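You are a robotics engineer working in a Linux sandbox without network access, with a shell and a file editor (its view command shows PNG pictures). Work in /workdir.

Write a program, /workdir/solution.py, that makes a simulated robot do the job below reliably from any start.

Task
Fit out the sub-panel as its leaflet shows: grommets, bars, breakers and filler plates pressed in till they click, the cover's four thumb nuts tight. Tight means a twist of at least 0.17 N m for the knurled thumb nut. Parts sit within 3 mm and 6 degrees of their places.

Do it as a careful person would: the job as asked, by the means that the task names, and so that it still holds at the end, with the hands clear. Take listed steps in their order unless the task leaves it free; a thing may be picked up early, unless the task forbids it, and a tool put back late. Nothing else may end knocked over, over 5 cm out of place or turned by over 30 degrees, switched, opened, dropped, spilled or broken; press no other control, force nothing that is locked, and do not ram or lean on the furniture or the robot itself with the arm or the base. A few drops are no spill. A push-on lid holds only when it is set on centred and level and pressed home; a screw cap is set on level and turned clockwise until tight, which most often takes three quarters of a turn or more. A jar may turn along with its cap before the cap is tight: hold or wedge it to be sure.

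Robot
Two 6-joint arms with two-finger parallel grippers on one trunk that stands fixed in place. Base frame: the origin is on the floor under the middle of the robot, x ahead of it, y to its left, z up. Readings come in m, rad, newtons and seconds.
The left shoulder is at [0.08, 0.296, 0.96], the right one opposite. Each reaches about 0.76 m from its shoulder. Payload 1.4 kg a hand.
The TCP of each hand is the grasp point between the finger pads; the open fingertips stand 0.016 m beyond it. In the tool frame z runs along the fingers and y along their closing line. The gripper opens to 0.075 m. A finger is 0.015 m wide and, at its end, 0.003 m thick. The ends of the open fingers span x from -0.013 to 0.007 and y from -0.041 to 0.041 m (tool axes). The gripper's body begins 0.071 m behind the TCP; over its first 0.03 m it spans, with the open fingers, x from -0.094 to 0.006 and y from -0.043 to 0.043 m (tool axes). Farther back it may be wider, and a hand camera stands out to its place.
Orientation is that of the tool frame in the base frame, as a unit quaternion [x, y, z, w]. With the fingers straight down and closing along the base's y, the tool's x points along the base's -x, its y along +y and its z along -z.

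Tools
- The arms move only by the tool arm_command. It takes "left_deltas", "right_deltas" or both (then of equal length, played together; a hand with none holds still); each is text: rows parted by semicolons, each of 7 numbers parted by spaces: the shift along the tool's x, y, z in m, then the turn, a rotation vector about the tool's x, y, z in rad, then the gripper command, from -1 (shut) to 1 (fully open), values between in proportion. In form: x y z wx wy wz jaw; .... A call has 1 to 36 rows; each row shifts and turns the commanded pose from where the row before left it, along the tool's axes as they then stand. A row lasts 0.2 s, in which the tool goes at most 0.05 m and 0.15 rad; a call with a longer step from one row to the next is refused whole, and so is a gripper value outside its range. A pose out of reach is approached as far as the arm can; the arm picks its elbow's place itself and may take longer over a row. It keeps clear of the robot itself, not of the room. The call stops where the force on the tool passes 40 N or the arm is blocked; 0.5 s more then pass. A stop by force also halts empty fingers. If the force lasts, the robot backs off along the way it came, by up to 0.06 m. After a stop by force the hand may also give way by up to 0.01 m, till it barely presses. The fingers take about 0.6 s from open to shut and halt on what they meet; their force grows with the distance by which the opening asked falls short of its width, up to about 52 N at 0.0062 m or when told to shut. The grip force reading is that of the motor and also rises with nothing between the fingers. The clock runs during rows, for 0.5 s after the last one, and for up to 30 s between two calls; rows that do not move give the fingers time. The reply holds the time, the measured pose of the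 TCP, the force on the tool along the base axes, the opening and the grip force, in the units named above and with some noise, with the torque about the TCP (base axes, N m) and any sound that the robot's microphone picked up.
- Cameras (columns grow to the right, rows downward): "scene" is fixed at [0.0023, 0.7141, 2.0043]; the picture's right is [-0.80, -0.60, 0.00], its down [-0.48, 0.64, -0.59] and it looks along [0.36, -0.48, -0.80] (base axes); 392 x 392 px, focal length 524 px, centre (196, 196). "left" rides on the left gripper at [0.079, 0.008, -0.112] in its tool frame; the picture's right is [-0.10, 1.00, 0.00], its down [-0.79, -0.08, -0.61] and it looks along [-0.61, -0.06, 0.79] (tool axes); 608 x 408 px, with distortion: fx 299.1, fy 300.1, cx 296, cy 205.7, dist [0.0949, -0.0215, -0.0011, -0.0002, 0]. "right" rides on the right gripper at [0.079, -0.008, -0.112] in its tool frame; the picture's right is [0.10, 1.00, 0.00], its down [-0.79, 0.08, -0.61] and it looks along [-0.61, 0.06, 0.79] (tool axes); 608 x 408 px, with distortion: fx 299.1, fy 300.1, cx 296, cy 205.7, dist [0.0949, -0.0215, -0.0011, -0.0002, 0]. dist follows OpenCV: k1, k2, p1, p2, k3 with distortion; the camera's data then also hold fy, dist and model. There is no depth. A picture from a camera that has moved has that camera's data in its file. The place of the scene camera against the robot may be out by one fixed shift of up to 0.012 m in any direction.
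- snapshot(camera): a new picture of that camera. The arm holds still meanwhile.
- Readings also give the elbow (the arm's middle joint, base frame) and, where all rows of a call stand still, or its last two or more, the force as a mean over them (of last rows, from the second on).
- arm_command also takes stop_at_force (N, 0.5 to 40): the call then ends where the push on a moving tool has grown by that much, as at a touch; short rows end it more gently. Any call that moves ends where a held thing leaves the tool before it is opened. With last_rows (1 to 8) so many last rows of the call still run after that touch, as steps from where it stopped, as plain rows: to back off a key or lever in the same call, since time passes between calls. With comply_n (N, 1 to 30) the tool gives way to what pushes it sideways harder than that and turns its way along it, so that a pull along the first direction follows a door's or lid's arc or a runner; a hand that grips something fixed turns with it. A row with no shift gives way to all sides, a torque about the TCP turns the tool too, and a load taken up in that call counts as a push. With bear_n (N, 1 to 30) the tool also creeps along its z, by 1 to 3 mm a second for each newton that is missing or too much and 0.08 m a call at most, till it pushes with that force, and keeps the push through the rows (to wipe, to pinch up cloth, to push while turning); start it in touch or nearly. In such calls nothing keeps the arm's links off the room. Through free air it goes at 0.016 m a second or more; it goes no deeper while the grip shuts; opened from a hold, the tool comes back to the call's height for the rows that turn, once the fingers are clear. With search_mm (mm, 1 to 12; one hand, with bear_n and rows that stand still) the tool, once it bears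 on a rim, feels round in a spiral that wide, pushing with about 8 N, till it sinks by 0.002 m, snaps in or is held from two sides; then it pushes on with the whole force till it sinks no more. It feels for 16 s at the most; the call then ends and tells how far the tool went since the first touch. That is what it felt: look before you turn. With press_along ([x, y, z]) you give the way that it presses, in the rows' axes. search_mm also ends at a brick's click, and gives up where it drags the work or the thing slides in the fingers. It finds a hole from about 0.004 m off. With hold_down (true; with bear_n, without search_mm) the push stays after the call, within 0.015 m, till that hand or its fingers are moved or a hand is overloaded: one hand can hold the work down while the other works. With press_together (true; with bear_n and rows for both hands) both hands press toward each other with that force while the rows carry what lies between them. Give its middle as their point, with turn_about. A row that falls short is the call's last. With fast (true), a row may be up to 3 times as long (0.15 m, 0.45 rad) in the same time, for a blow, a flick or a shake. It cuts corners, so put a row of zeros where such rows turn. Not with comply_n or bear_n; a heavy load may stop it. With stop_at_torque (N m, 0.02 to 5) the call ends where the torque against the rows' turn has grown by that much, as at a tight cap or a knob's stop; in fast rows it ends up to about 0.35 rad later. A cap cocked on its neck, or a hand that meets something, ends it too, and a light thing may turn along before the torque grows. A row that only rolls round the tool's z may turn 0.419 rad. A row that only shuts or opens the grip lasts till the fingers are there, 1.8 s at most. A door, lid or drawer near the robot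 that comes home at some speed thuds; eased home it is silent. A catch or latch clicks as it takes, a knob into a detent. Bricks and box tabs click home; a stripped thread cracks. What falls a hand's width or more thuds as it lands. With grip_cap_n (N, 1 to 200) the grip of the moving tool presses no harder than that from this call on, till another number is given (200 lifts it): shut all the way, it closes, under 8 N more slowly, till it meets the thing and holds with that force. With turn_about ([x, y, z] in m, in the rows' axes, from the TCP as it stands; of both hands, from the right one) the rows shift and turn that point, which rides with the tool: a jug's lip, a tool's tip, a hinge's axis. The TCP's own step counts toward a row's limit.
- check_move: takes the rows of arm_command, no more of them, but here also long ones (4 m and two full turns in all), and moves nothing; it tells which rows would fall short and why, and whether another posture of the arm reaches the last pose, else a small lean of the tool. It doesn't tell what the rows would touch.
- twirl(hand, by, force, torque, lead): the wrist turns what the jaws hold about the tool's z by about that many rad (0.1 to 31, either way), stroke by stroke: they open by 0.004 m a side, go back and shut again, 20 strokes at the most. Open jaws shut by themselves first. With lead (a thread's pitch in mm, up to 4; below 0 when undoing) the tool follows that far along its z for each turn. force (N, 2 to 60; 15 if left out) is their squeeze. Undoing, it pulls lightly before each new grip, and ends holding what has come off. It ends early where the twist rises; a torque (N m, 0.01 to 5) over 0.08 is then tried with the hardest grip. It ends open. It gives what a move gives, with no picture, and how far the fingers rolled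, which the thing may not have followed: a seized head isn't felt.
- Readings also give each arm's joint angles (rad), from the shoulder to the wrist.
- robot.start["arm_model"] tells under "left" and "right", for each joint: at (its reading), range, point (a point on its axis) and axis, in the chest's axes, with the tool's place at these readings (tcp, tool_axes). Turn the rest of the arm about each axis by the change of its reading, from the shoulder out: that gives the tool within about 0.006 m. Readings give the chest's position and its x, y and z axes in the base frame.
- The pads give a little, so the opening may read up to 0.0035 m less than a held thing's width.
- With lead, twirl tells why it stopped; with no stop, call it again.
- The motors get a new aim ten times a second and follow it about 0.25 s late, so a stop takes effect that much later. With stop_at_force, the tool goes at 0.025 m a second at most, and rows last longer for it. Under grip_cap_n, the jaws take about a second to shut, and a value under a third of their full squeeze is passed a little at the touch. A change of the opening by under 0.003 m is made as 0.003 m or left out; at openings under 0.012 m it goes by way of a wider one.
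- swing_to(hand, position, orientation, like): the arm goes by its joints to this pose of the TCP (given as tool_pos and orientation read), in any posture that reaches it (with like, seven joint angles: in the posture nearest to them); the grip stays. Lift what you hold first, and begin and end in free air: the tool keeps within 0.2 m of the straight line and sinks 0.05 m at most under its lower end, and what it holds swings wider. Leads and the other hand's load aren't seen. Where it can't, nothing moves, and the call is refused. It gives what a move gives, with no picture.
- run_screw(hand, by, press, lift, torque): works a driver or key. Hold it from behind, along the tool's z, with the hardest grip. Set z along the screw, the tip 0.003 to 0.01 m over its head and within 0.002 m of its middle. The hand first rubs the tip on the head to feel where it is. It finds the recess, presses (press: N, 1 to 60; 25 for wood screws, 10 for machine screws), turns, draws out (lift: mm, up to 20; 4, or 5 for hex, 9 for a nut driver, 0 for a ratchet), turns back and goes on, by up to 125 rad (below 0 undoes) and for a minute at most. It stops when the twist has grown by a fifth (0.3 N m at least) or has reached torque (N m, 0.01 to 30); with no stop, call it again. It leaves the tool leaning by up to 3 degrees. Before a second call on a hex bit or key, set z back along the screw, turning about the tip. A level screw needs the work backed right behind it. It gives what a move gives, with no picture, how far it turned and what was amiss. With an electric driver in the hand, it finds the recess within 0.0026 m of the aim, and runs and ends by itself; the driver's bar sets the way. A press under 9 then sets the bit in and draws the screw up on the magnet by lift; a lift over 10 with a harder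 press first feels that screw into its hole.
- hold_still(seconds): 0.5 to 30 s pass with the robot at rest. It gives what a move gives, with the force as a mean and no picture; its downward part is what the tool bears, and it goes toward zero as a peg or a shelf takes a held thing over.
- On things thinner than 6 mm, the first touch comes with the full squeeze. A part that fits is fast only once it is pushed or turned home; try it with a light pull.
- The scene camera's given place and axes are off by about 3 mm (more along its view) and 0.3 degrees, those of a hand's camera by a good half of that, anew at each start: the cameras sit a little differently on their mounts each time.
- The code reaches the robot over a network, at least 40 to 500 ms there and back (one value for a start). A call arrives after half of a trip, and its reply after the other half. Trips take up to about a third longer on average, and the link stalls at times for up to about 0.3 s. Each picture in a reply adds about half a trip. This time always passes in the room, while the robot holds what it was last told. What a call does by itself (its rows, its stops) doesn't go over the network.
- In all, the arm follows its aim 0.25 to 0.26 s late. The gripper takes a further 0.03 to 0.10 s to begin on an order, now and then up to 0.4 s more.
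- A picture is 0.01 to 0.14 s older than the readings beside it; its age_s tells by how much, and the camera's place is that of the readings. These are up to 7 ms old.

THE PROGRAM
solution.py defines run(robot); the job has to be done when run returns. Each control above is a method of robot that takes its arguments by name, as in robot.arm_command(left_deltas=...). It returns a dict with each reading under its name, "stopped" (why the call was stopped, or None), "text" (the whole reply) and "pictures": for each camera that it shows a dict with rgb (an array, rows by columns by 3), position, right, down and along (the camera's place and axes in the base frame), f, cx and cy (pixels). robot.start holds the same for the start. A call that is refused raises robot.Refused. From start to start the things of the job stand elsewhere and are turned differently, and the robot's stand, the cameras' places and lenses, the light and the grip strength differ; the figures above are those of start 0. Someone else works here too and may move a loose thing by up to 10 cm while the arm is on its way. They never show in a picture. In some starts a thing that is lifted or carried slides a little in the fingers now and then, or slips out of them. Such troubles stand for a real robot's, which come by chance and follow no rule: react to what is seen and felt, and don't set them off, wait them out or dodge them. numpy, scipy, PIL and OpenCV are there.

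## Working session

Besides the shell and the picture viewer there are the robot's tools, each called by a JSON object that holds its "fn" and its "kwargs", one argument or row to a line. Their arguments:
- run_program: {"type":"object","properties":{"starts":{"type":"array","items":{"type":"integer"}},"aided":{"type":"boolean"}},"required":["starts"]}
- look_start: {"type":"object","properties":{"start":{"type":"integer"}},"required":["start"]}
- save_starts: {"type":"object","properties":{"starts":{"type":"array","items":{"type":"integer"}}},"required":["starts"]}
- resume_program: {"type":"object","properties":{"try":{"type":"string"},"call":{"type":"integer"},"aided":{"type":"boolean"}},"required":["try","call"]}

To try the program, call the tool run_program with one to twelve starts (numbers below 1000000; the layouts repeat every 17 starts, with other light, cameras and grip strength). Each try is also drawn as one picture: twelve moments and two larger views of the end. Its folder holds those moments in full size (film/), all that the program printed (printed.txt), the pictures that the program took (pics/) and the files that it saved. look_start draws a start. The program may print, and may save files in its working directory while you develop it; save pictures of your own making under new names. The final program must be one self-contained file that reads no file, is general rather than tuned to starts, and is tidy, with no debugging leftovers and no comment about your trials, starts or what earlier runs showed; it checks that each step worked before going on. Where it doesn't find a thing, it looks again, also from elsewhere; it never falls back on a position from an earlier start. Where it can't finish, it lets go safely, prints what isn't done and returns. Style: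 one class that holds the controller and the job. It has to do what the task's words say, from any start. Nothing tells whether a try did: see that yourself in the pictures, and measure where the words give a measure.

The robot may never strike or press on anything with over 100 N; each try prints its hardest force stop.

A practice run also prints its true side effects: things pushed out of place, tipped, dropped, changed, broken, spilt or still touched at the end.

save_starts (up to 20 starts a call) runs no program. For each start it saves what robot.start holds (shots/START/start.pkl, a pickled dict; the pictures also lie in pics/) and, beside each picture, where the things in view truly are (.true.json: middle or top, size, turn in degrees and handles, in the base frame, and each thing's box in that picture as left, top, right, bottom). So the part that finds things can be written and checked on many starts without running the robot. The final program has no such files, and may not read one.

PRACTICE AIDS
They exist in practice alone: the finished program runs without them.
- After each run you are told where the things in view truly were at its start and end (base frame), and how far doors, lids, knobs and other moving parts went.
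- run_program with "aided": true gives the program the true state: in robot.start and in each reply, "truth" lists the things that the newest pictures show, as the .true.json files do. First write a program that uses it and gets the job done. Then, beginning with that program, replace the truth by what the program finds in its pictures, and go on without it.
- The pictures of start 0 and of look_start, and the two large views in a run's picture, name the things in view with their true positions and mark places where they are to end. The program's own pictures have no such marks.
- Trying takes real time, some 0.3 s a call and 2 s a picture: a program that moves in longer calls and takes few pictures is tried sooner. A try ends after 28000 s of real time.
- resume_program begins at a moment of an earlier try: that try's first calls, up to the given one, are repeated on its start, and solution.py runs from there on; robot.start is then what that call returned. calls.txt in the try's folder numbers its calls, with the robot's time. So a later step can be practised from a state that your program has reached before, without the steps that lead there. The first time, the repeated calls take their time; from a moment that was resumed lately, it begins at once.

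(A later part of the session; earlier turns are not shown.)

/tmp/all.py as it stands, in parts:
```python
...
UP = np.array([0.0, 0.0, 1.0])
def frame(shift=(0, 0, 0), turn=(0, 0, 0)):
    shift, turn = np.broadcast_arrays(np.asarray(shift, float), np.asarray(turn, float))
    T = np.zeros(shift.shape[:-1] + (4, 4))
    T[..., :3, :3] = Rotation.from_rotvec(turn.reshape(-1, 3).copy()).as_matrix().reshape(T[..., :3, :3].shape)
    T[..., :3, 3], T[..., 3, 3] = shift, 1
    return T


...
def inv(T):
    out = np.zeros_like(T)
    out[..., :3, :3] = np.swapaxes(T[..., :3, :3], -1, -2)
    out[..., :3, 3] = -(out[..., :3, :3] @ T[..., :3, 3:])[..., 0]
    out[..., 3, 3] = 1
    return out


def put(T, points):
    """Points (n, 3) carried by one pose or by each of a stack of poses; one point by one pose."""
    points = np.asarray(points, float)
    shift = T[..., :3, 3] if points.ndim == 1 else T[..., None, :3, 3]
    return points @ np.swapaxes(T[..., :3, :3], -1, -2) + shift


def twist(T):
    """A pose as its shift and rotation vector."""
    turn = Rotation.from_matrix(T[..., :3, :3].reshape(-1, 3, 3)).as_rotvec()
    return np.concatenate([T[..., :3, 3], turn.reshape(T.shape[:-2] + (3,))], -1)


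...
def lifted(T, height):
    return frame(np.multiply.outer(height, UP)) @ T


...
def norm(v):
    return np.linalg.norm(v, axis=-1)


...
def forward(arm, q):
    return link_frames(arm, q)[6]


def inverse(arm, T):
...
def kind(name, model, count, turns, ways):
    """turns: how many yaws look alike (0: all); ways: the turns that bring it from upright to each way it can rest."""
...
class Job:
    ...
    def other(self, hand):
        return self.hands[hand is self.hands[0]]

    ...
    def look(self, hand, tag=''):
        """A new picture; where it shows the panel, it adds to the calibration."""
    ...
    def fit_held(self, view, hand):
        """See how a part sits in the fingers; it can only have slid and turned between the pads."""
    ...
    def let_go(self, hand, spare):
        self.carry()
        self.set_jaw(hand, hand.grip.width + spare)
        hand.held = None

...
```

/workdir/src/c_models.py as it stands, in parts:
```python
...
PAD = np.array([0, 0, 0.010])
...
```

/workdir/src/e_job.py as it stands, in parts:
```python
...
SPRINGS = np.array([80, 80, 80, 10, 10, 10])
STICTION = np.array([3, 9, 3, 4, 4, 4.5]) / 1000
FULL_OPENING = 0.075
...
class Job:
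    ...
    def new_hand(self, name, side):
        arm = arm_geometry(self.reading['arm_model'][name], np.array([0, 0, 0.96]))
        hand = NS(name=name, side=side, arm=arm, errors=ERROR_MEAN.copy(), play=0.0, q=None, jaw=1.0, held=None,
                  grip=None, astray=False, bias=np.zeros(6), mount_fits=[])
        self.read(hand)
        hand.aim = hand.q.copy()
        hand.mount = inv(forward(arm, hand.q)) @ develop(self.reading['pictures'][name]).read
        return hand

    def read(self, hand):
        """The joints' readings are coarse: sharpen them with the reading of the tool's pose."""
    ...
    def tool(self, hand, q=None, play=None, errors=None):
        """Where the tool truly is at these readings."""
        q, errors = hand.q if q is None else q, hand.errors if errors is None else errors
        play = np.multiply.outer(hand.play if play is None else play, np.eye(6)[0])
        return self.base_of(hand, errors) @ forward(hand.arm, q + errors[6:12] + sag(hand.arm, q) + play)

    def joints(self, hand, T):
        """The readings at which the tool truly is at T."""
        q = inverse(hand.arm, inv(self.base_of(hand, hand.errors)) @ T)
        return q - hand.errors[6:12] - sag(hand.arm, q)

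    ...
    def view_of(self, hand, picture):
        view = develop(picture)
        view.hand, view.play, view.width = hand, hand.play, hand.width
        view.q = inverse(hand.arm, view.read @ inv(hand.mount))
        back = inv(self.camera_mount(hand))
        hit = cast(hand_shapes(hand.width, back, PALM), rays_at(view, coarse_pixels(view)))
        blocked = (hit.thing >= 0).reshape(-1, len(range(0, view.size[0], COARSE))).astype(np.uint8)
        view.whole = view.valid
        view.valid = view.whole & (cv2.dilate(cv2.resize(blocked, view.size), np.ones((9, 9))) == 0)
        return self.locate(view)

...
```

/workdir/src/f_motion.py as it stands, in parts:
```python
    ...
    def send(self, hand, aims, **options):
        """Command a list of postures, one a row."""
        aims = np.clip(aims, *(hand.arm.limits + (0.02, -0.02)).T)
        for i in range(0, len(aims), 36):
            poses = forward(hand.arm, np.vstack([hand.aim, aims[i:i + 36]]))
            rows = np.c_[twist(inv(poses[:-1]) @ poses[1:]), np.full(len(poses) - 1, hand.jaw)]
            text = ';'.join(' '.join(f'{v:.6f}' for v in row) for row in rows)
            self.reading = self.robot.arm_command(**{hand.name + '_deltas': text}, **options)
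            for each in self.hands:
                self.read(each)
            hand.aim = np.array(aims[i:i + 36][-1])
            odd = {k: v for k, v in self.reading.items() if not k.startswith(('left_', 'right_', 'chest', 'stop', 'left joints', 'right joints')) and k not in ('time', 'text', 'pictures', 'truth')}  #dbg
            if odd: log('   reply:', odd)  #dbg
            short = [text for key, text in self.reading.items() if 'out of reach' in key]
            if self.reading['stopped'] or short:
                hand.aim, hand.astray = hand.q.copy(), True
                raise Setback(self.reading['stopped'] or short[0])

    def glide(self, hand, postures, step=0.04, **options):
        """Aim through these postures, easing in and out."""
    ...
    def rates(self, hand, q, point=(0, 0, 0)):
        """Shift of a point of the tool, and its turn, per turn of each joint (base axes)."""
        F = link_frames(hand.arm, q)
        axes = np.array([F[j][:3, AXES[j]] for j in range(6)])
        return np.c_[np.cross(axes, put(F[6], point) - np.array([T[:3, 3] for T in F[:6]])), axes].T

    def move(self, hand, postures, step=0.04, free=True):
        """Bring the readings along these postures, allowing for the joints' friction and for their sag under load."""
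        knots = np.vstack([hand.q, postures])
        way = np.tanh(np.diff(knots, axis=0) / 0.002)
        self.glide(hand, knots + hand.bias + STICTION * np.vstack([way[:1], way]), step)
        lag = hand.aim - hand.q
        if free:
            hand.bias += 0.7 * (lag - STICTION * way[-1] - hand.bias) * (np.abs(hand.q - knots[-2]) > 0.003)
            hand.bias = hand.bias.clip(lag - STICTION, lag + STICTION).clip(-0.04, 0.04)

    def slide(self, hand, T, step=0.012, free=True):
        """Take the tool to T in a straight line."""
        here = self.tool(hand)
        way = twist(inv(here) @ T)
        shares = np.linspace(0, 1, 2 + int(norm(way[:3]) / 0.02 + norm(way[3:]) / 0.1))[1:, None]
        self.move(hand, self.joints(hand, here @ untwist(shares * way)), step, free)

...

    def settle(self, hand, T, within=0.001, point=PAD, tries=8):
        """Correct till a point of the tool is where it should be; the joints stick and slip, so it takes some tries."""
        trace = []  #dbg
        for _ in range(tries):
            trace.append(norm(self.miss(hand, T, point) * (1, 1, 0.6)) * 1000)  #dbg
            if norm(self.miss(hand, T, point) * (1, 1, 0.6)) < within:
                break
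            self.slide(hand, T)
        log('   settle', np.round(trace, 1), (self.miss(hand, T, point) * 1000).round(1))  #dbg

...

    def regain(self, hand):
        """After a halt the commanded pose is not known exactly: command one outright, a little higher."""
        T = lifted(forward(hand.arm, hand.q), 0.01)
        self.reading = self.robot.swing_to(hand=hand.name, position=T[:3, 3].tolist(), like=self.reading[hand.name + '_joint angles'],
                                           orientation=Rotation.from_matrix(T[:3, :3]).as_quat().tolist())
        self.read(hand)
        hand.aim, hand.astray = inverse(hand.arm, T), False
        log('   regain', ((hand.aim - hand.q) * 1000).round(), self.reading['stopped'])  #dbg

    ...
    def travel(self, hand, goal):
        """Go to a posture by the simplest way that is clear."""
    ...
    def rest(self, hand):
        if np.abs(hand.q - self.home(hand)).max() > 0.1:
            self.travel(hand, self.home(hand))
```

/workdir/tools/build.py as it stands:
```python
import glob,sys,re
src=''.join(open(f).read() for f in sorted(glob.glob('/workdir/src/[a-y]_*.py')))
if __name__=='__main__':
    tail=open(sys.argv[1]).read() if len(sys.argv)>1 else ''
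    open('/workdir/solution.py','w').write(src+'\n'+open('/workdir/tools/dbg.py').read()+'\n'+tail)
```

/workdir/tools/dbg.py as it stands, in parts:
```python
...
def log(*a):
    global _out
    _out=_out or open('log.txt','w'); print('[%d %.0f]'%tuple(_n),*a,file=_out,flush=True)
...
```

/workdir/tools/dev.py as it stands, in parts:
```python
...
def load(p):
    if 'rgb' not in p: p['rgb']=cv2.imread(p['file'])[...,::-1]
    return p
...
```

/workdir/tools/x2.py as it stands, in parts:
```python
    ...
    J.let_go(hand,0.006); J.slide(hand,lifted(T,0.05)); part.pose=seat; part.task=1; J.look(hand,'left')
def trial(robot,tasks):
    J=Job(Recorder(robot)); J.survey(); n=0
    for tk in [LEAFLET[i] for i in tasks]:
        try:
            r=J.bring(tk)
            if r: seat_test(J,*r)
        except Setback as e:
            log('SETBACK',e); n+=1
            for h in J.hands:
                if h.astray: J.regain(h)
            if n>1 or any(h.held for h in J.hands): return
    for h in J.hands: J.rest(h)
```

{"fn": "run_program", "kwargs": {
  "starts": [8]
}}

```text
start 8: the program crashed; ended at 80 s after 54 calls; force stops 0; side effects: none; picture: runs/019_start8/film.png
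truly, at the start (base frame, m): panel cover middle [0.425, -0.414, 0.751], turned 172.0 degrees; cable grommet middle [0.394, 0.187, 0.75], turned -28.0 degrees; cable grommet middle [0.273, 0.123, 0.75], turned -82.0 degrees; cable grommet middle [0.353, -0.231, 0.75], turned 169.0 degrees; neutral bar middle [0.339, 0.216, 0.751], turned -76.0 degrees; ground bar middle [0.598, 0.468, 0.748], turned 138.0 degrees; twenty amp breaker middle [0.453, 0.377, 0.752], turned 87.0 degrees; fifteen amp breaker middle [0.601, 0.233, 0.752], turned -102.0 degrees; fifteen amp breaker middle [0.575, 0.352, 0.752], turned 169.0 degrees; twenty amp breaker middle [0.416, 0.456, 0.777], turned 63.0 degrees; fifteen amp breaker middle [0.477, 0.178, 0.777], turned -84.0 degrees; twenty amp breaker middle [0.313, 0.433, 0.752], turned -12.0 degrees; thirty amp breaker middle [0.454, 0.274, 0.766], turned -38.0 degrees; knurled thumb nut middle [0.293, 0.062, 0.747], turned -58.0 degrees; knurled thumb nut middle [0.321, -0.096, 0.747], turned -54.0 degrees; knurled thumb nut middle [0.292, -0.025, 0.747], turned 90.0 degrees
truly, at the end (base frame, m): panel cover middle [0.425, -0.414, 0.751], turned 172.0 degrees; cable grommet middle [0.394, 0.187, 0.75], turned -28.0 degrees; cable grommet middle [0.273, 0.123, 0.75], turned -82.0 degrees; cable grommet middle [0.353, -0.231, 0.75], turned 169.0 degrees; neutral bar middle [0.339, 0.216, 0.751], turned -76.0 degrees; ground bar middle [0.598, 0.468, 0.748], turned 138.0 degrees; twenty amp breaker middle [0.453, 0.377, 0.752], turned 87.0 degrees; fifteen amp breaker middle [0.601, 0.233, 0.752], turned -102.0 degrees; fifteen amp breaker middle [0.575, 0.352, 0.752], turned 169.0 degrees; twenty amp breaker middle [0.416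, 0.456, 0.777], turned 63.0 degrees; fifteen amp breaker middle [0.477, 0.178, 0.777], turned -84.0 degrees; twenty amp breaker middle [0.313, 0.433, 0.752], turned -12.0 degrees; thirty amp breaker middle [0.454, 0.274, 0.766], turned -38.0 degrees; knurled thumb nut middle [0.293, 0.062, 0.747], turned -58.0 degrees; knurled thumb nut middle [0.321, -0.096, 0.747], turned -54.0 degrees; knurled thumb nut middle [0.292, -0.025, 0.747], turned 90.0 degrees
Traceback (most recent call last):
  File "solution.py", line 1424, in run
    v=J.snapshot(h); f=fit(v,PANEL,inv(v.pose)@J.panel); true=J.panel@inv(f.T)@inv(J.camera_mount(h))
                                                                          ^^^
AttributeError: 'NoneType' object has no attribute 'T'
```

```bash
cd /workdir; grep -v 'found\|view\|settle\|travel' runs/019_start8/log.txt | cut -d']' -f2- | cut -c1-170 | tr -s ' '
```

```text
 pose [0.57 0.89 1.32 0.63 0.04 0.02]
 panel 0.58 805 [ 0.2 0.3 1.8 -4.1 1.2 0.9] [ 0.1 -0.1 0.4 -3.1 0.3 0.8]
 F 3 [1.1 0.7 2.8] miss [2.1 0.1 0.9] dq [-0. 7. -2. 3. 0. 0.] e [ 4. 25. 10. 11. 2. 1.] dist 0.018 0.05
 true tip [3.7 0.4 0. ] flex [-1. 2. 0. -8. 7. 5.] torque [ 0. -1.4 -0.8 -0.1 0. -0. ]
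 F 10 [ 1.2 -0.1 11.3] miss [ 0.9 -0.3 -0.4] dq [ 1. 8. -0. 5. -0. 0.] e [ 3. 65. 33. 37. -2. 2.] dist 0.050 0.13
 true tip [ 3.8 0.4 -0. ] flex [-1. 1. -2. -9. 9. 5.] torque [ 0. -4.7 -2.7 -0.4 0.1 -0. ]
 F 16 [ 1.2 1.1 16.7] miss [ 0.3 -0.3 -1.3] dq [ 1. 12. -5. 10. -0. 0.] e [ 2. 96. 58. 54. -5. 3.] dist 0.077 0.21
 F 20 [ 1. 0.8 19.9] miss [-0.6 -0.7 -2.1] dq [ 1. 12. -0. 8. -0. 0.] e [ 2. 121. 67. 72. -7. 3.] dist 0.095 0.26
 true tip [-0.6 0.2 0.2] flex [ 3. -20. 31. -31. 11. 9.] torque [ 0. -9.5 -5.4 -0.8 0.1 -0. ]
 F 23 [ 0.1 -0.3 22.9] miss [-2.6 -1.8 -3.9] dq [-0. 15. 0. 14. -1. -0.] e [ 4. 136. 76. 78. -8. 4.] dist 0.106 0.29
 F 26 [ 0.5 0.3 25.6] miss [-3.7 -2.4 -4.8] dq [ 2. 15. 2. 15. -1. 0.] e [ 2. 153. 84. 88. -10. 4.] dist 0.118 0.33
 F 29 [ 0.2 -0.2 25.6] miss [-6.2 -3.4 -9.7] dq [ 2. 25. 4. 17. -3. 0.] e [ 1. 161. 93. 98. -10. 5.] dist 0.126 0.35
 true tip [-7.2 -0.5 -8.7] flex [ 16. -39. 76. -82. 37. 24.] torque [ 0. -13.8 -7.9 -1.1 0.2 -0. ]
 setback stopped in row 1 (right hand): the arm was blocked (hand on something outside); the commanded pose is now the measured one
 regain [ 1. -15. -9. 11. -0. 0.] None
 pose [ 0.63 0.65 1.92 -0.11 0.27 0.26]
 panel 0.51 806 [ 0.6 -1.4 0.8 3.5 2.5 6.7] [ 0.2 -0.3 0.3 2.1 1.7 6. ]
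 F 3 [-0.7 -0.6 5.2] miss [ 1. 0.8 -0.1] dq [1. 1. 1. 1. 2. 2.] e [ 3. 30. 15. 34. -6. 0.] dist 0.029 0.08
```

```bash
cd /workdir
python3 - <<'EOF'
p='/workdir/src/f_motion.py'; s=open(p).read()
a=s.index("    def move(self"); b=s.index("    def slide(")
s=s[:a]+'''    def move(self, hand, postures, step=0.04, free=True):
        """Bring the readings along these postures, allowing for the joints' friction and for their sag under load."""
        knots, hand.strain = np.vstack([hand.q - hand.strain, postures]), np.zeros(6)
        way = np.tanh(np.diff(knots, axis=0) / 0.0015)
        friction = STICTION * (1, 2 * norm(forward(hand.arm, knots[-1])[:2, 3] - hand.arm.links[0, :2]), 1, 1, 1, 1)
        self.glide(hand, knots + hand.bias + friction * np.vstack([way[:1], way]), step)
        lag = hand.aim - hand.q
        if free:
            hand.bias += 0.5 * (lag - friction * way[-1] - hand.bias) * (np.abs(knots[-1] - knots[-2]) > 0.0015)
            hand.bias = hand.bias.clip(lag - friction - 0.004, lag + friction + 0.004).clip(-0.04, 0.04)

'''+s[b:]
a=s.index("    def settle(self"); b=s.index("    def regain(")
s=s[:a]+'''    def correct(self, hand, T, point, spare=0.002, free=True):
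        """One step toward T that leaves small errors of height and turn alone, since chasing them only adds jitter."""
        here, miss = self.tool(hand), self.miss(hand, T, point)
        turn, pivot = twist(T @ inv(here))[3:], put(here, point)
        shift = miss.clip(-spare, spare) * UP - miss
        self.slide(hand, frame(pivot + shift, turn - turn.clip(-0.008, 0.008)) @ frame(-pivot) @ here, 0.006, free)

    def settle(self, hand, T, within=0.001, point=PAD, tries=8, spare=0.002):
        """Correct till a point of the tool is where it should be."""
        trace = []  #dbg
        for _ in range(tries):
            miss = self.miss(hand, T, point)
            trace.append(f'{norm(miss[:2]) * 1000:.1f}/{miss[Z] * 1000:.0f}')  #dbg
            if norm(miss[:2]) < within and abs(miss[Z]) < spare:
                break
            self.correct(hand, T, point, spare / 2)
        log('   settle', *trace, (self.miss(hand, T, point) * 1000).round(1))  #dbg

    def press(self, hand, T, force, point):
        """Push with a force (base axes) at a point of the tool, which is kept over its place at T; gives the force made."""
        q = self.joints(hand, lifted(T, self.miss(hand, T, point)[Z]))
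        push = force @ self.rates(hand, q, point)[:3] / SPRINGS
        share = min(1, 0.114 / (norm(forward(hand.arm, q + push)[:3, 3] - forward(hand.arm, q)[:3, 3]) + 1e-6))
        self.glide(hand, [q + hand.bias + (1 + FLEX) * share * push], 0.012)
        hand.strain = FLEX * (hand.aim - hand.q - hand.bias)
        return share * force

'''+s[b:]
open(p,'w').write(s)
p='/workdir/src/e_job.py'; s=open(p).read()
s=s.replace("STICTION = np.array([3, 9, 3, 4, 4, 4.5]) / 1000","STICTION = np.array([3.3, 13.5, 4.5, 5, 5.5, 4]) / 1000\nFLEX = 0.075")
s=s.replace("bias=np.zeros(6),","bias=np.zeros(6), strain=np.zeros(6),").replace("q, errors = hand.q if q is None else q,","q, errors = hand.q - hand.strain if q is None else q,")
s=s.replace("view.q = inverse(hand.arm, view.read @ inv(hand.mount))","view.q = inverse(hand.arm, view.read @ inv(hand.mount)) - hand.strain")
open(p,'w').write(s)
p='/workdir/src/f_motion.py'; s=open(p).read()
s=s.replace("hand.aim, hand.astray = hand.q.copy(), True","hand.aim, hand.astray, hand.strain = hand.q.copy(), True, np.zeros(6)")
open(p,'w').write(s)
p='/workdir/tools/x2.py'; s=open(p).read()
s='''def heard(J): return [v for k,v in J.reading.items() if 'sound' in k or 'hear' in k]
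def seat_test(J,hand,seat):
    part=hand.held; J.rest(J.other(hand)); br='breaker' in part.kind.name
    J.travel(hand,J.joints(hand,lifted(seat@hand.grip.tool,0.07 if br else 0.05)))
    J.fit_held(J.look(hand,'hover'),hand)
    for hgt in ([0.058,0.044,0.03,0.018] if br else [0.018]):
        point=inv(hand.grip.tool)[:3,3]; T=lifted(seat@hand.grip.tool,hgt); J.slide(hand,T); J.settle(hand,T,0.001,point)
    J.fit_held(J.look(hand,'near'),hand); point=inv(hand.grip.tool)[:3,3]; T=seat@hand.grip.tool
    def st(t): log('  ',t,(J.panel[:3,:3].T@J.miss(hand,T,point)*1000).round(1),np.degrees(twist(inv(seat)@J.tool(hand)@inv(hand.grip.tool))[3:]).round(1),'F',hand.force,*heard(J))
    try:
      for off in [(0,0),(0,1.2),(0,-1.2),(1.2,0),(-1.2,0)]:
        G=frame(J.panel[:3,:2]@np.array(off)/1000)@T; J.settle(hand,lifted(G,0.013),0.0008,point); z=[]; tr=[]
        while len(z)<3 or z[-3]-z[-1]>0.0015:
            z.append(J.miss(hand,G,point)[Z]); J.correct(hand,lifted(G,z[-1]-0.003),point,0,False); tr.append((J.panel[:3,:3].T@J.miss(hand,T,point)*1000).round(1))
        log('   down',off,*tr)
        for F in (5,9,13,17,21,25,30,35):
            f=J.press(hand,G,-F*UP,point); st(f'press {-f[Z]:.0f}'); click=heard(J)
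            if click or -f[Z]<F-0.1: break
        J.press(hand,G,0*UP,point); st('relaxed')
        if click: break
      J.fit_held(J.look(hand,'pressed'),hand)
      J.press(hand,G,5*UP,point); st('pull'); J.press(hand,G,0*UP,point)
    except Setback as e: log('setback',e); J.regain(hand)
    J.let_go(hand,0.006); J.slide(hand,lifted(T,0.05)); part.pose=seat; part.task=1; J.look(hand,'left')
'''+s[s.index('def trial'):]
open(p,'w').write(s)
EOF
(cat tools/x2.py; echo "def run(robot): trial(robot,(0,1,3,4,6,9))") > /tmp/x.py; python3 tools/build.py /tmp/x.py; python3 -c "import solution"
cat > tools/lg <<'EOF'
#!/bin/bash
# lg RUN [exclude regex]
grep -v "found\|${2:-zzzz}" /workdir/runs/$1*/log.txt | cut -d']' -f2- | cut -c1-${W:-190} | tr -s ' ' | sed 's/\[ /[/g; s/ \]/]/g'
EOF
chmod +x tools/lg
```

```text
(no output)
```

{"fn": "run_program", "kwargs": {
  "starts": [8]
}}

```text
start 8: the program ran to its end; ended at 637 s after 332 calls; force stops 0; side effects: sp breaker0 is still touched; picture: runs/020_start8/film.png
truly, at the start (base frame, m): panel cover middle [0.425, -0.414, 0.751], turned 172.0 degrees; cable grommet middle [0.394, 0.187, 0.75], turned -28.0 degrees; cable grommet middle [0.273, 0.123, 0.75], turned -82.0 degrees; cable grommet middle [0.353, -0.231, 0.75], turned 169.0 degrees; neutral bar middle [0.339, 0.216, 0.751], turned -76.0 degrees; ground bar middle [0.598, 0.468, 0.748], turned 138.0 degrees; twenty amp breaker middle [0.453, 0.377, 0.752], turned 87.0 degrees; fifteen amp breaker middle [0.601, 0.233, 0.752], turned -102.0 degrees; fifteen amp breaker middle [0.575, 0.352, 0.752], turned 169.0 degrees; twenty amp breaker middle [0.416, 0.456, 0.777], turned 63.0 degrees; fifteen amp breaker middle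 [0.477, 0.178, 0.777], turned -84.0 degrees; twenty amp breaker middle [0.313, 0.433, 0.752], turned -12.0 degrees; thirty amp breaker middle [0.454, 0.274, 0.766], turned -38.0 degrees; knurled thumb nut middle [0.293, 0.062, 0.747], turned -58.0 degrees; knurled thumb nut middle [0.321, -0.096, 0.747], turned -54.0 degrees; knurled thumb nut middle [0.292, -0.025, 0.747], turned 90.0 degrees
truly, at the end (base frame, m): panel cover middle [0.425, -0.414, 0.751], turned 172.0 degrees; cable grommet middle [0.394, 0.187, 0.75], turned -28.0 degrees; cable grommet middle [0.551, 0.045, 0.764], turned 38.0 degrees; cable grommet middle [0.551, -0.03, 0.764], turned 129.0 degrees; neutral bar middle [0.288, 0.262, 0.752], turned -75.0 degrees; ground bar middle [0.406, -0.095, 0.776], turned 90.0 degrees; twenty amp breaker middle [0.252, 0.282, 0.967], turned 0.0 degrees; fifteen amp breaker middle [0.601, 0.233, 0.752], turned -102.0 degrees; fifteen amp breaker middle [0.575, 0.352, 0.752], turned 169.0 degrees; twenty amp breaker middle [0.416, 0.456, 0.777], turned 63.0 degrees; fifteen amp breaker middle [0.477, 0.178, 0.777], turned -84.0 degrees; twenty amp breaker middle [0.313, 0.433, 0.752], turned -12.0 degrees; thirty amp breaker middle [0.454, 0.274, 0.766], turned -38.0 degrees; knurled thumb nut middle [0.293, 0.062, 0.747], turned -58.0 degrees; knurled thumb nut middle [0.321, -0.096, 0.747], turned -54.0 degrees; knurled thumb nut middle [0.292, -0.025, 0.747], turned 90.0 degrees
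```

```bash
cd /workdir; tools/lg 020 'view\|travel' | head -90
```

```text
 pick grommet left depth 0 value 0.83 then seat [0.27 0.127 0.751]
 sharpen 0.65 [-2.2 -0.1 0. 0. 0. 0.]
 settle 2.0/-1 1.9/-1 1.1/-0 [0. -1.1 -0.5]
 settle 0.6/0 [0.1 -0.6 0.3]
 closed 25.8 of 27.0 50.8
 held 0.46 59 [0.6 -0. -0.2 0.3 4.3 -0.2]
 seat left depth 0 value 0.83
 panel 0.52 530 [0.8 0. 3.1 5.6 -1. 7.2] [0.2 -0. 0.2 4.3 0.7 5.4]
 held 0.68 58 [0.2 -0. -0.7 0.2 7.8 -0.1]
 settle 2.5/1 3.0/2 2.9/-1 3.1/-3 1.9/-1 1.5/1 2.0/3 1.1/1 [0.4 1.1 1.3]
 panel 0.51 455 [-0. 0.1 0.8 12.9 -1.3 2.1] [-0. 0.2 0.2 11.6 -0.8 1.4]
 held 0.64 60 [0.1 -0. -0.3 0.1 -2.8 -0.]
 settle 1.1/5 1.1/2 1.0/1 3.0/-1 1.5/-2 1.7/0 1.2/-1 1.5/-1 [-0.2 1.4 -1.7]
 down (0, 0) [-1.6 -0.6 10.] [-1.6 -0.6 9.9] [-1.6 -0.6 9.8]
 press 5 [0. -1.6 3.9] [-0.1 0.7 0.] F [3.1 -1.5 3.6]
 press 9 [0.7 -0.9 4.3] [-0.2 0.4 -0.1] F [0.6 -0.3 9.2]
 press 13 [0.8 -1.6 4.] [-0.4 0.3 -0.3] F [-1.5 1.2 11.7]
 reply: {'heard': 'snap'}
 press 17 [1.4 -1.3 3.5] [-0.4 0.4 -0.4] F [-0.8 -0.1 17.6] snap
 relaxed [-1.1 -1.7 2.3] [0.2 0.4 0.] F [-2. 0.2 -1.]
 panel 0.50 391 [-1. 0.1 -0.6 17.9 0.8 8.1] [-0.7 0.2 -0.7 16.8 0.9 7.4]
 held 0.61 38 [-0.1 -0. 0.1 0.2 7.9 -0.1]
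 pull [-1. -2.7 1.6] [0.2 0.2 0.1] F [0.4 0.4 -3.8]
 panel 0.53 512 [0.1 0.3 0.3 3.6 1.3 3.4] [0.1 0.2 0.2 2.9 1.1 2.8]
 pick grommet right depth 0 value 0.85 then seat [0.354 -0.227 0.751]
 panel 0.48 412 [0.9 -2.8 0.2 6.5 -10.3 -5.4] [0.5 -0.3 -0.3 3.8 -8.4 -4.]
 sharpen 0.61 [-4.1 -1.1 0. 0. 0. 0.]
 settle 1.7/-1 1.3/-1 [-1.2 0.6 -1.2]
 settle 0.2/-1 [-0.1 -0.2 -0.8]
 closed 26.0 of 27.0 51.0
 panel 0.47 387 [1.3 1.1 -0.6 4.5 -9. -7.4] [1.2 0.3 -0.3 3.6 -6.4 -6.3]
 held 0.28 62 [-0.1 0.1 -1.2 -0.2 -128.8 0.1]
 seat right depth 0 value 0.92
 panel 0.54 407 [-0.4 -0.3 3.4 -20.9 1.7 -1.5] [-0.2 -1. 1.9 -19.7 -0.3 -1.1]
 held 0.61 63 [-0.2 0.1 -2.3 -0.5 16. 0.4]
 settle 1.4/1 1.9/2 0.3/-0 [0.2 0.3 -0.2]
 panel 0.50 382 [-0.2 -0.1 1.3 -0.3 0.4 1.] [-0.1 -0.1 0.8 -0.2 0.3 0.9]
 held 0.66 62 [0.3 0.1 -0.7 -0.5 -3.4 0.3]
 settle 0.8/4 0.6/-1 [-0.4 -0.4 -0.7]
 down (0, 0) [0.1 -0.1 9.6] [0.2 -0.4 8.4] [-0.3 -0.2 8.5] [-0.4 -1.5 4.]
 press 5 [-1.5 -1.3 3.7] [0.6 0.4 -0.1] F [-2.1 -1.5 4.2]
 press 9 [-2.3 -0.6 4.3] [0.9 0.3 -0.1] F [0.4 1. 9.1]
 reply: {'heard': 'snap'}
 press 13 [-2.6 -0.8 3.9] [0.8 0.5 -0.1] F [0.9 -0.2 11.9] snap
 relaxed [-0. -1.1 1.8] [0.2 0.2 -0.3] F [-4.1 -2.5 -1.4]
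 panel 0.53 290 [2. 0.6 0.7 -12.4 2.4 1.3] [1.8 0.4 0.5 -10.7 1.6 1.2]
 held 0.80 39 [-0.2 0. 0.2 -0. 13.9 -0.]
 pull [0.2 -1.9 1.] [-0. -0.5 -0.2] F [-2.5 -0.5 -5.2]
 panel 0.55 418 [0.1 0.1 1.3 -13.8 -1.1 -2.8] [-0. -0. 1.2 -12.7 -1. -2.4]
 pick neutral bar left depth 0 value 0.98 then seat [0.335 0.219 0.752]
 sharpen 0.04 [0. -0. 0. 0. 0. 0.]
 settle 0.9/1 [0.2 0.9 0.6]
 settle 1.4/-1 1.4/-0 0.8/-1 [0.3 0.7 -0.8]
 closed 0.0 of 11.2 39.4
 pick neutral bar left depth 0 value 0.98 then seat [0.335 0.219 0.752]
 sharpen 0.03 [0. -0. 0. 0. 0. 0.]
 settle 0.9/1 [0.8 0.2 1.4]
 settle 0.5/0 [0.5 0.1 0.3]
 closed 0.0 of 11.2 39.2
 pick neutral bar left depth 0 value 0.98 then seat [0.335 0.219 0.752]
 sharpen 0.02 [0. -0. 0. 0. 0. 0.]
 settle 2.1/1 2.1/2 0.7/1 [-0.7 0.1 0.9]
 settle 1.2/1 [1. 0.6 0.8]
 closed 0.0 of 11.2 38.6
 pick neutral bar left depth 0 value 0.98 then seat [0.335 0.219 0.752]
 sharpen 0.03 [0. -0. 0. 0. 0. 0.]
 settle 0.8/1 [0.7 0.2 0.5]
 settle 0.9/0 [-0.5 0.8 0.2]
 closed 0.0 of 11.2 39.3
 pick neutral bar left depth 0 value 0.98 then seat [0.335 0.219 0.752]
 sharpen 0.03 [0. -0. 0. 0. 0. 0.]
 settle 2.2/1 0.4/1 [0.4 0.1 1.3]
 settle 0.6/0 [0.4 -0.4 0.5]
 closed 0.0 of 11.2 38.8
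 pick neutral bar left depth 0 value 0.98 then seat [0.335 0.219 0.752]
 sharpen 0.03 [0. -0. 0. 0. 0. 0.]
 settle 2.1/1 0.3/1 [0.2 -0.2 1.1]
 settle 0.6/1 [0.4 0.5 0.5]
 closed 0.0 of 11.2 39.2
 pick ground bar left depth 1 value 0.46 then hand over [0.59 0.475 0.748]
 sharpen 0.61 [-2.8 0. 4.8 0. 1.4 0.]
 settle 4.5/3 1.6/-1 1.4/-1 [0.4 -1.4 -0.6]
 settle 1.6/0 1.6/-0 1.8/-0 2.4/-1 [-0.5 -2.3 -0.7]
 closed 22.1 of 23.0 50.7
 held 0.44 168 [1.6 0.7 2.1 -2.7 -5.2 10.8]
 hand over left depth 1 value 0.58
 offered 0.71 209 [0.7 -2.1 0.1 6.7 -1.9 6.4]
 settle 0.6/-1 [-0.4 -0.4 -1.4]
 settle 1.1/-1 [-0.3 -1.1 -1.4]
 closed 10.1 of 11.2 51.1
```

```bash
cd /workdir; tools/lg 020 'travel\|panel' | sed -n '/closed 10.1/,$p' | cut -c1-150 | head -70
```

```text
 closed 10.1 of 11.2 51.1
 view 21 taken
 held 0.66 78 [1.8 0.1 -0.4 0.1 25.6 1.1]
 seat right depth 0 value 0.98
 view 22 hover
 held 0.61 77 [-0.8 0.1 0.9 0.4 -38.1 2.9]
 settle 2.9/1 3.3/1 1.8/-0 3.2/-1 1.4/-1 1.2/-0 1.1/-0 1.1/-0 [0.8 1.7 0.5]
 view 23 near
 held 0.74 88 [0.3 -0. -0.7 -0.4 22.9 -0.5]
 settle 2.6/5 0.8/1 0.6/1 [0.3 -0.5 1.4]
 down (0, 0) [-0.1 2.6 12.9] [0.9 2.1 10.1] [1.1 1.8 7.3] [1. 1.3 5.4] [-0. 0.3 3.2] [-0.1 0.3 3.2] [-0.1 0.3 3.2] [-0. 0.1 3.1]
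 press 5 [-0.2 0.4 3.9] [-0.3 -0.6 -0.] F [-1.3 -1.3 3.4]
 press 9 [-0.1 1.1 4.2] [-0.3 -0.5 0.] F [0.2 -0.4 7.4]
 press 13 [0. 1.3 4.3] [-0.3 -0.4 0.] F [-0.7 0. 12.2]
 reply: {'heard': 'snap'}
 press 17 [-0.1 1.4 3.8] [-0.1 -0.4 -0.1] F [-1. -0.8 16.] snap
 relaxed [0.2 0.2 2.4] [0.1 -0.2 0.] F [-0.3 0.2 0.2]
 view 24 pressed
 held 0.77 52 [0.1 -0. 0.9 -0.2 23.1 -0.2]
 pull [0.6 -0.5 2.1] [0.2 -1.5 -0.] F [0.8 -0.5 0.7]
 view 25 left
 pick 20 A breaker left depth 1 value 0.48 then hand over [0.446 0.381 0.752]
 view 26 pick
 sharpen 0.42 [0. 3.6 -0.9 -8.9 0. -0.]
 settle 1.4/1 [0.9 -1. 0.8]
 settle 0.8/-0 [0.3 -0.7 -0.1]
 closed 48.3 of 48.5 50.9
 view 27 held
 held 0.48 79 [1.9 -0.1 -6.8 2.4 36.4 0.5]
 hand over left depth 1 value 0.53
 view 28 offer
 offered 0.51 186 [-1.9 0.7 1.3 -1.7 4.8 -14.9]
 settle 1.5/-1 [1.4 -0.6 -1.3]
 settle 1.1/-3 1.2/-0 [0.1 -1.2 -0.2]
 closed 18.4 of 16.1 51.3
 hand over left depth 1 value 0.53
 view 29 offer
 offered 0.51 177 [-2. -0.5 0.9 -1.8 0. -12.4]
 settle 0.5/-1 [0.5 0.1 -1.]
 settle 0.9/-3 1.0/0 [1. -0.4 0.2]
 closed 18.2 of 16.1 51.1
 hand over left depth 1 value 0.53
 view 30 offer
 offered 0.56 188 [-2.3 -0.3 1.1 -3.3 7.5 -17.3]
 settle 2.0/-1 0.8/1 [0.7 -0.4 0.5]
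 settle 1.1/-3 1.1/-0 [0.8 -0.8 -0.4]
 closed 18.4 of 16.1 51.1
 hand over left depth 1 value 0.53
 view 31 offer
 offered 0.52 191 [-2.2 -0.1 1. -2.3 8.3 -13.9]
 settle 1.0/-2 [0.8 -0.5 -1.9]
 settle 0.8/-2 [0.7 -0.3 -1.9]
 closed 18.4 of 16.1 51.1
 hand over left depth 1 value 0.53
 view 32 offer
 offered 0.52 189 [-2.7 0.1 1.2 -2.3 10.3 -17.8]
 settle 1.5/-1 0.9/1 [0.8 -0.5 0.8]
 settle 1.7/-2 1.0/-1 [0.2 -1. -0.8]
 closed 18.4 of 16.1 51.0
 hand over left depth 1 value 0.54
 view 33 offer
 offered 0.52 215 [-3.2 1. 1.1 4.6 9.2 -22.3]
 settle 1.5/-0 0.7/2 [-0.2 -0.7 1.9]
 settle 1.3/-4 1.3/-0 1.7/-0 0.9/2 [0.9 -0.1 1.9]
 closed 18.2 of 16.1 51.1
 hand over left depth 1 value 0.54
 view 34 offer
 offered 0.53 217 [-2.7 -0.3 0.7 2. 9.7 -24.]
 settle 1.5/-0 [1.3 -0.6 -0.3]
 settle 1.5/-1 0.9/-1 [0.2 -0.9 -0.9]
```

```bash
cd /workdir; wc -l src/* tools/*; ls runs | tail -20
```

```text
   169 src/a_geom.py
   298 src/b_vision.py
    70 src/c_models.py
   181 src/d_parts.py
   140 src/e_job.py
   142 src/f_motion.py
   120 src/g_find.py
   110 src/h_plan.py
   172 src/i_act.py
    51 tools/arm.py
    33 tools/ba.py
    36 tools/ba2.py
    51 tools/base.py
    35 tools/base2.py
     5 tools/build.py
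     6 tools/cal3.py
    20 tools/cal4.py
    50 tools/calfit.py
    12 tools/crop.py
    22 tools/dbg.py
    58 tools/dev.py
    41 tools/exp.py
    23 tools/hm.py
    29 tools/hm2.py
    14 tools/hm3.py
     9 tools/hm4.py
    42 tools/hm5.py
    31 tools/kin.py
     3 tools/lg
    13 tools/mont.py
    22 tools/p1.py
    65 tools/pm.py
     5 tools/show.py
    28 tools/t1.py
    21 tools/t10.py
    16 tools/t11.py
     7 tools/t12.py
     7 tools/t2.py
    14 tools/t3.py
    25 tools/t4.py
    21 tools/t5.py
     7 tools/t6.py
     8 tools/t7.py
    16 tools/t8.py
    17 tools/t9.py
    44 tools/tune.py
   182 tools/vis.py
    25 tools/x1.py
    36 tools/x2.py
  2552 total
006_start13
006_start14
006_start15
006_start16
006_start9
007_start15
007_start6
008_start0
009_start0
010_start0
011_start0
012_start0
013_start0
014_start0
015_start8
016_start8
017_start8
018_start0
019_start8
020_start8
```

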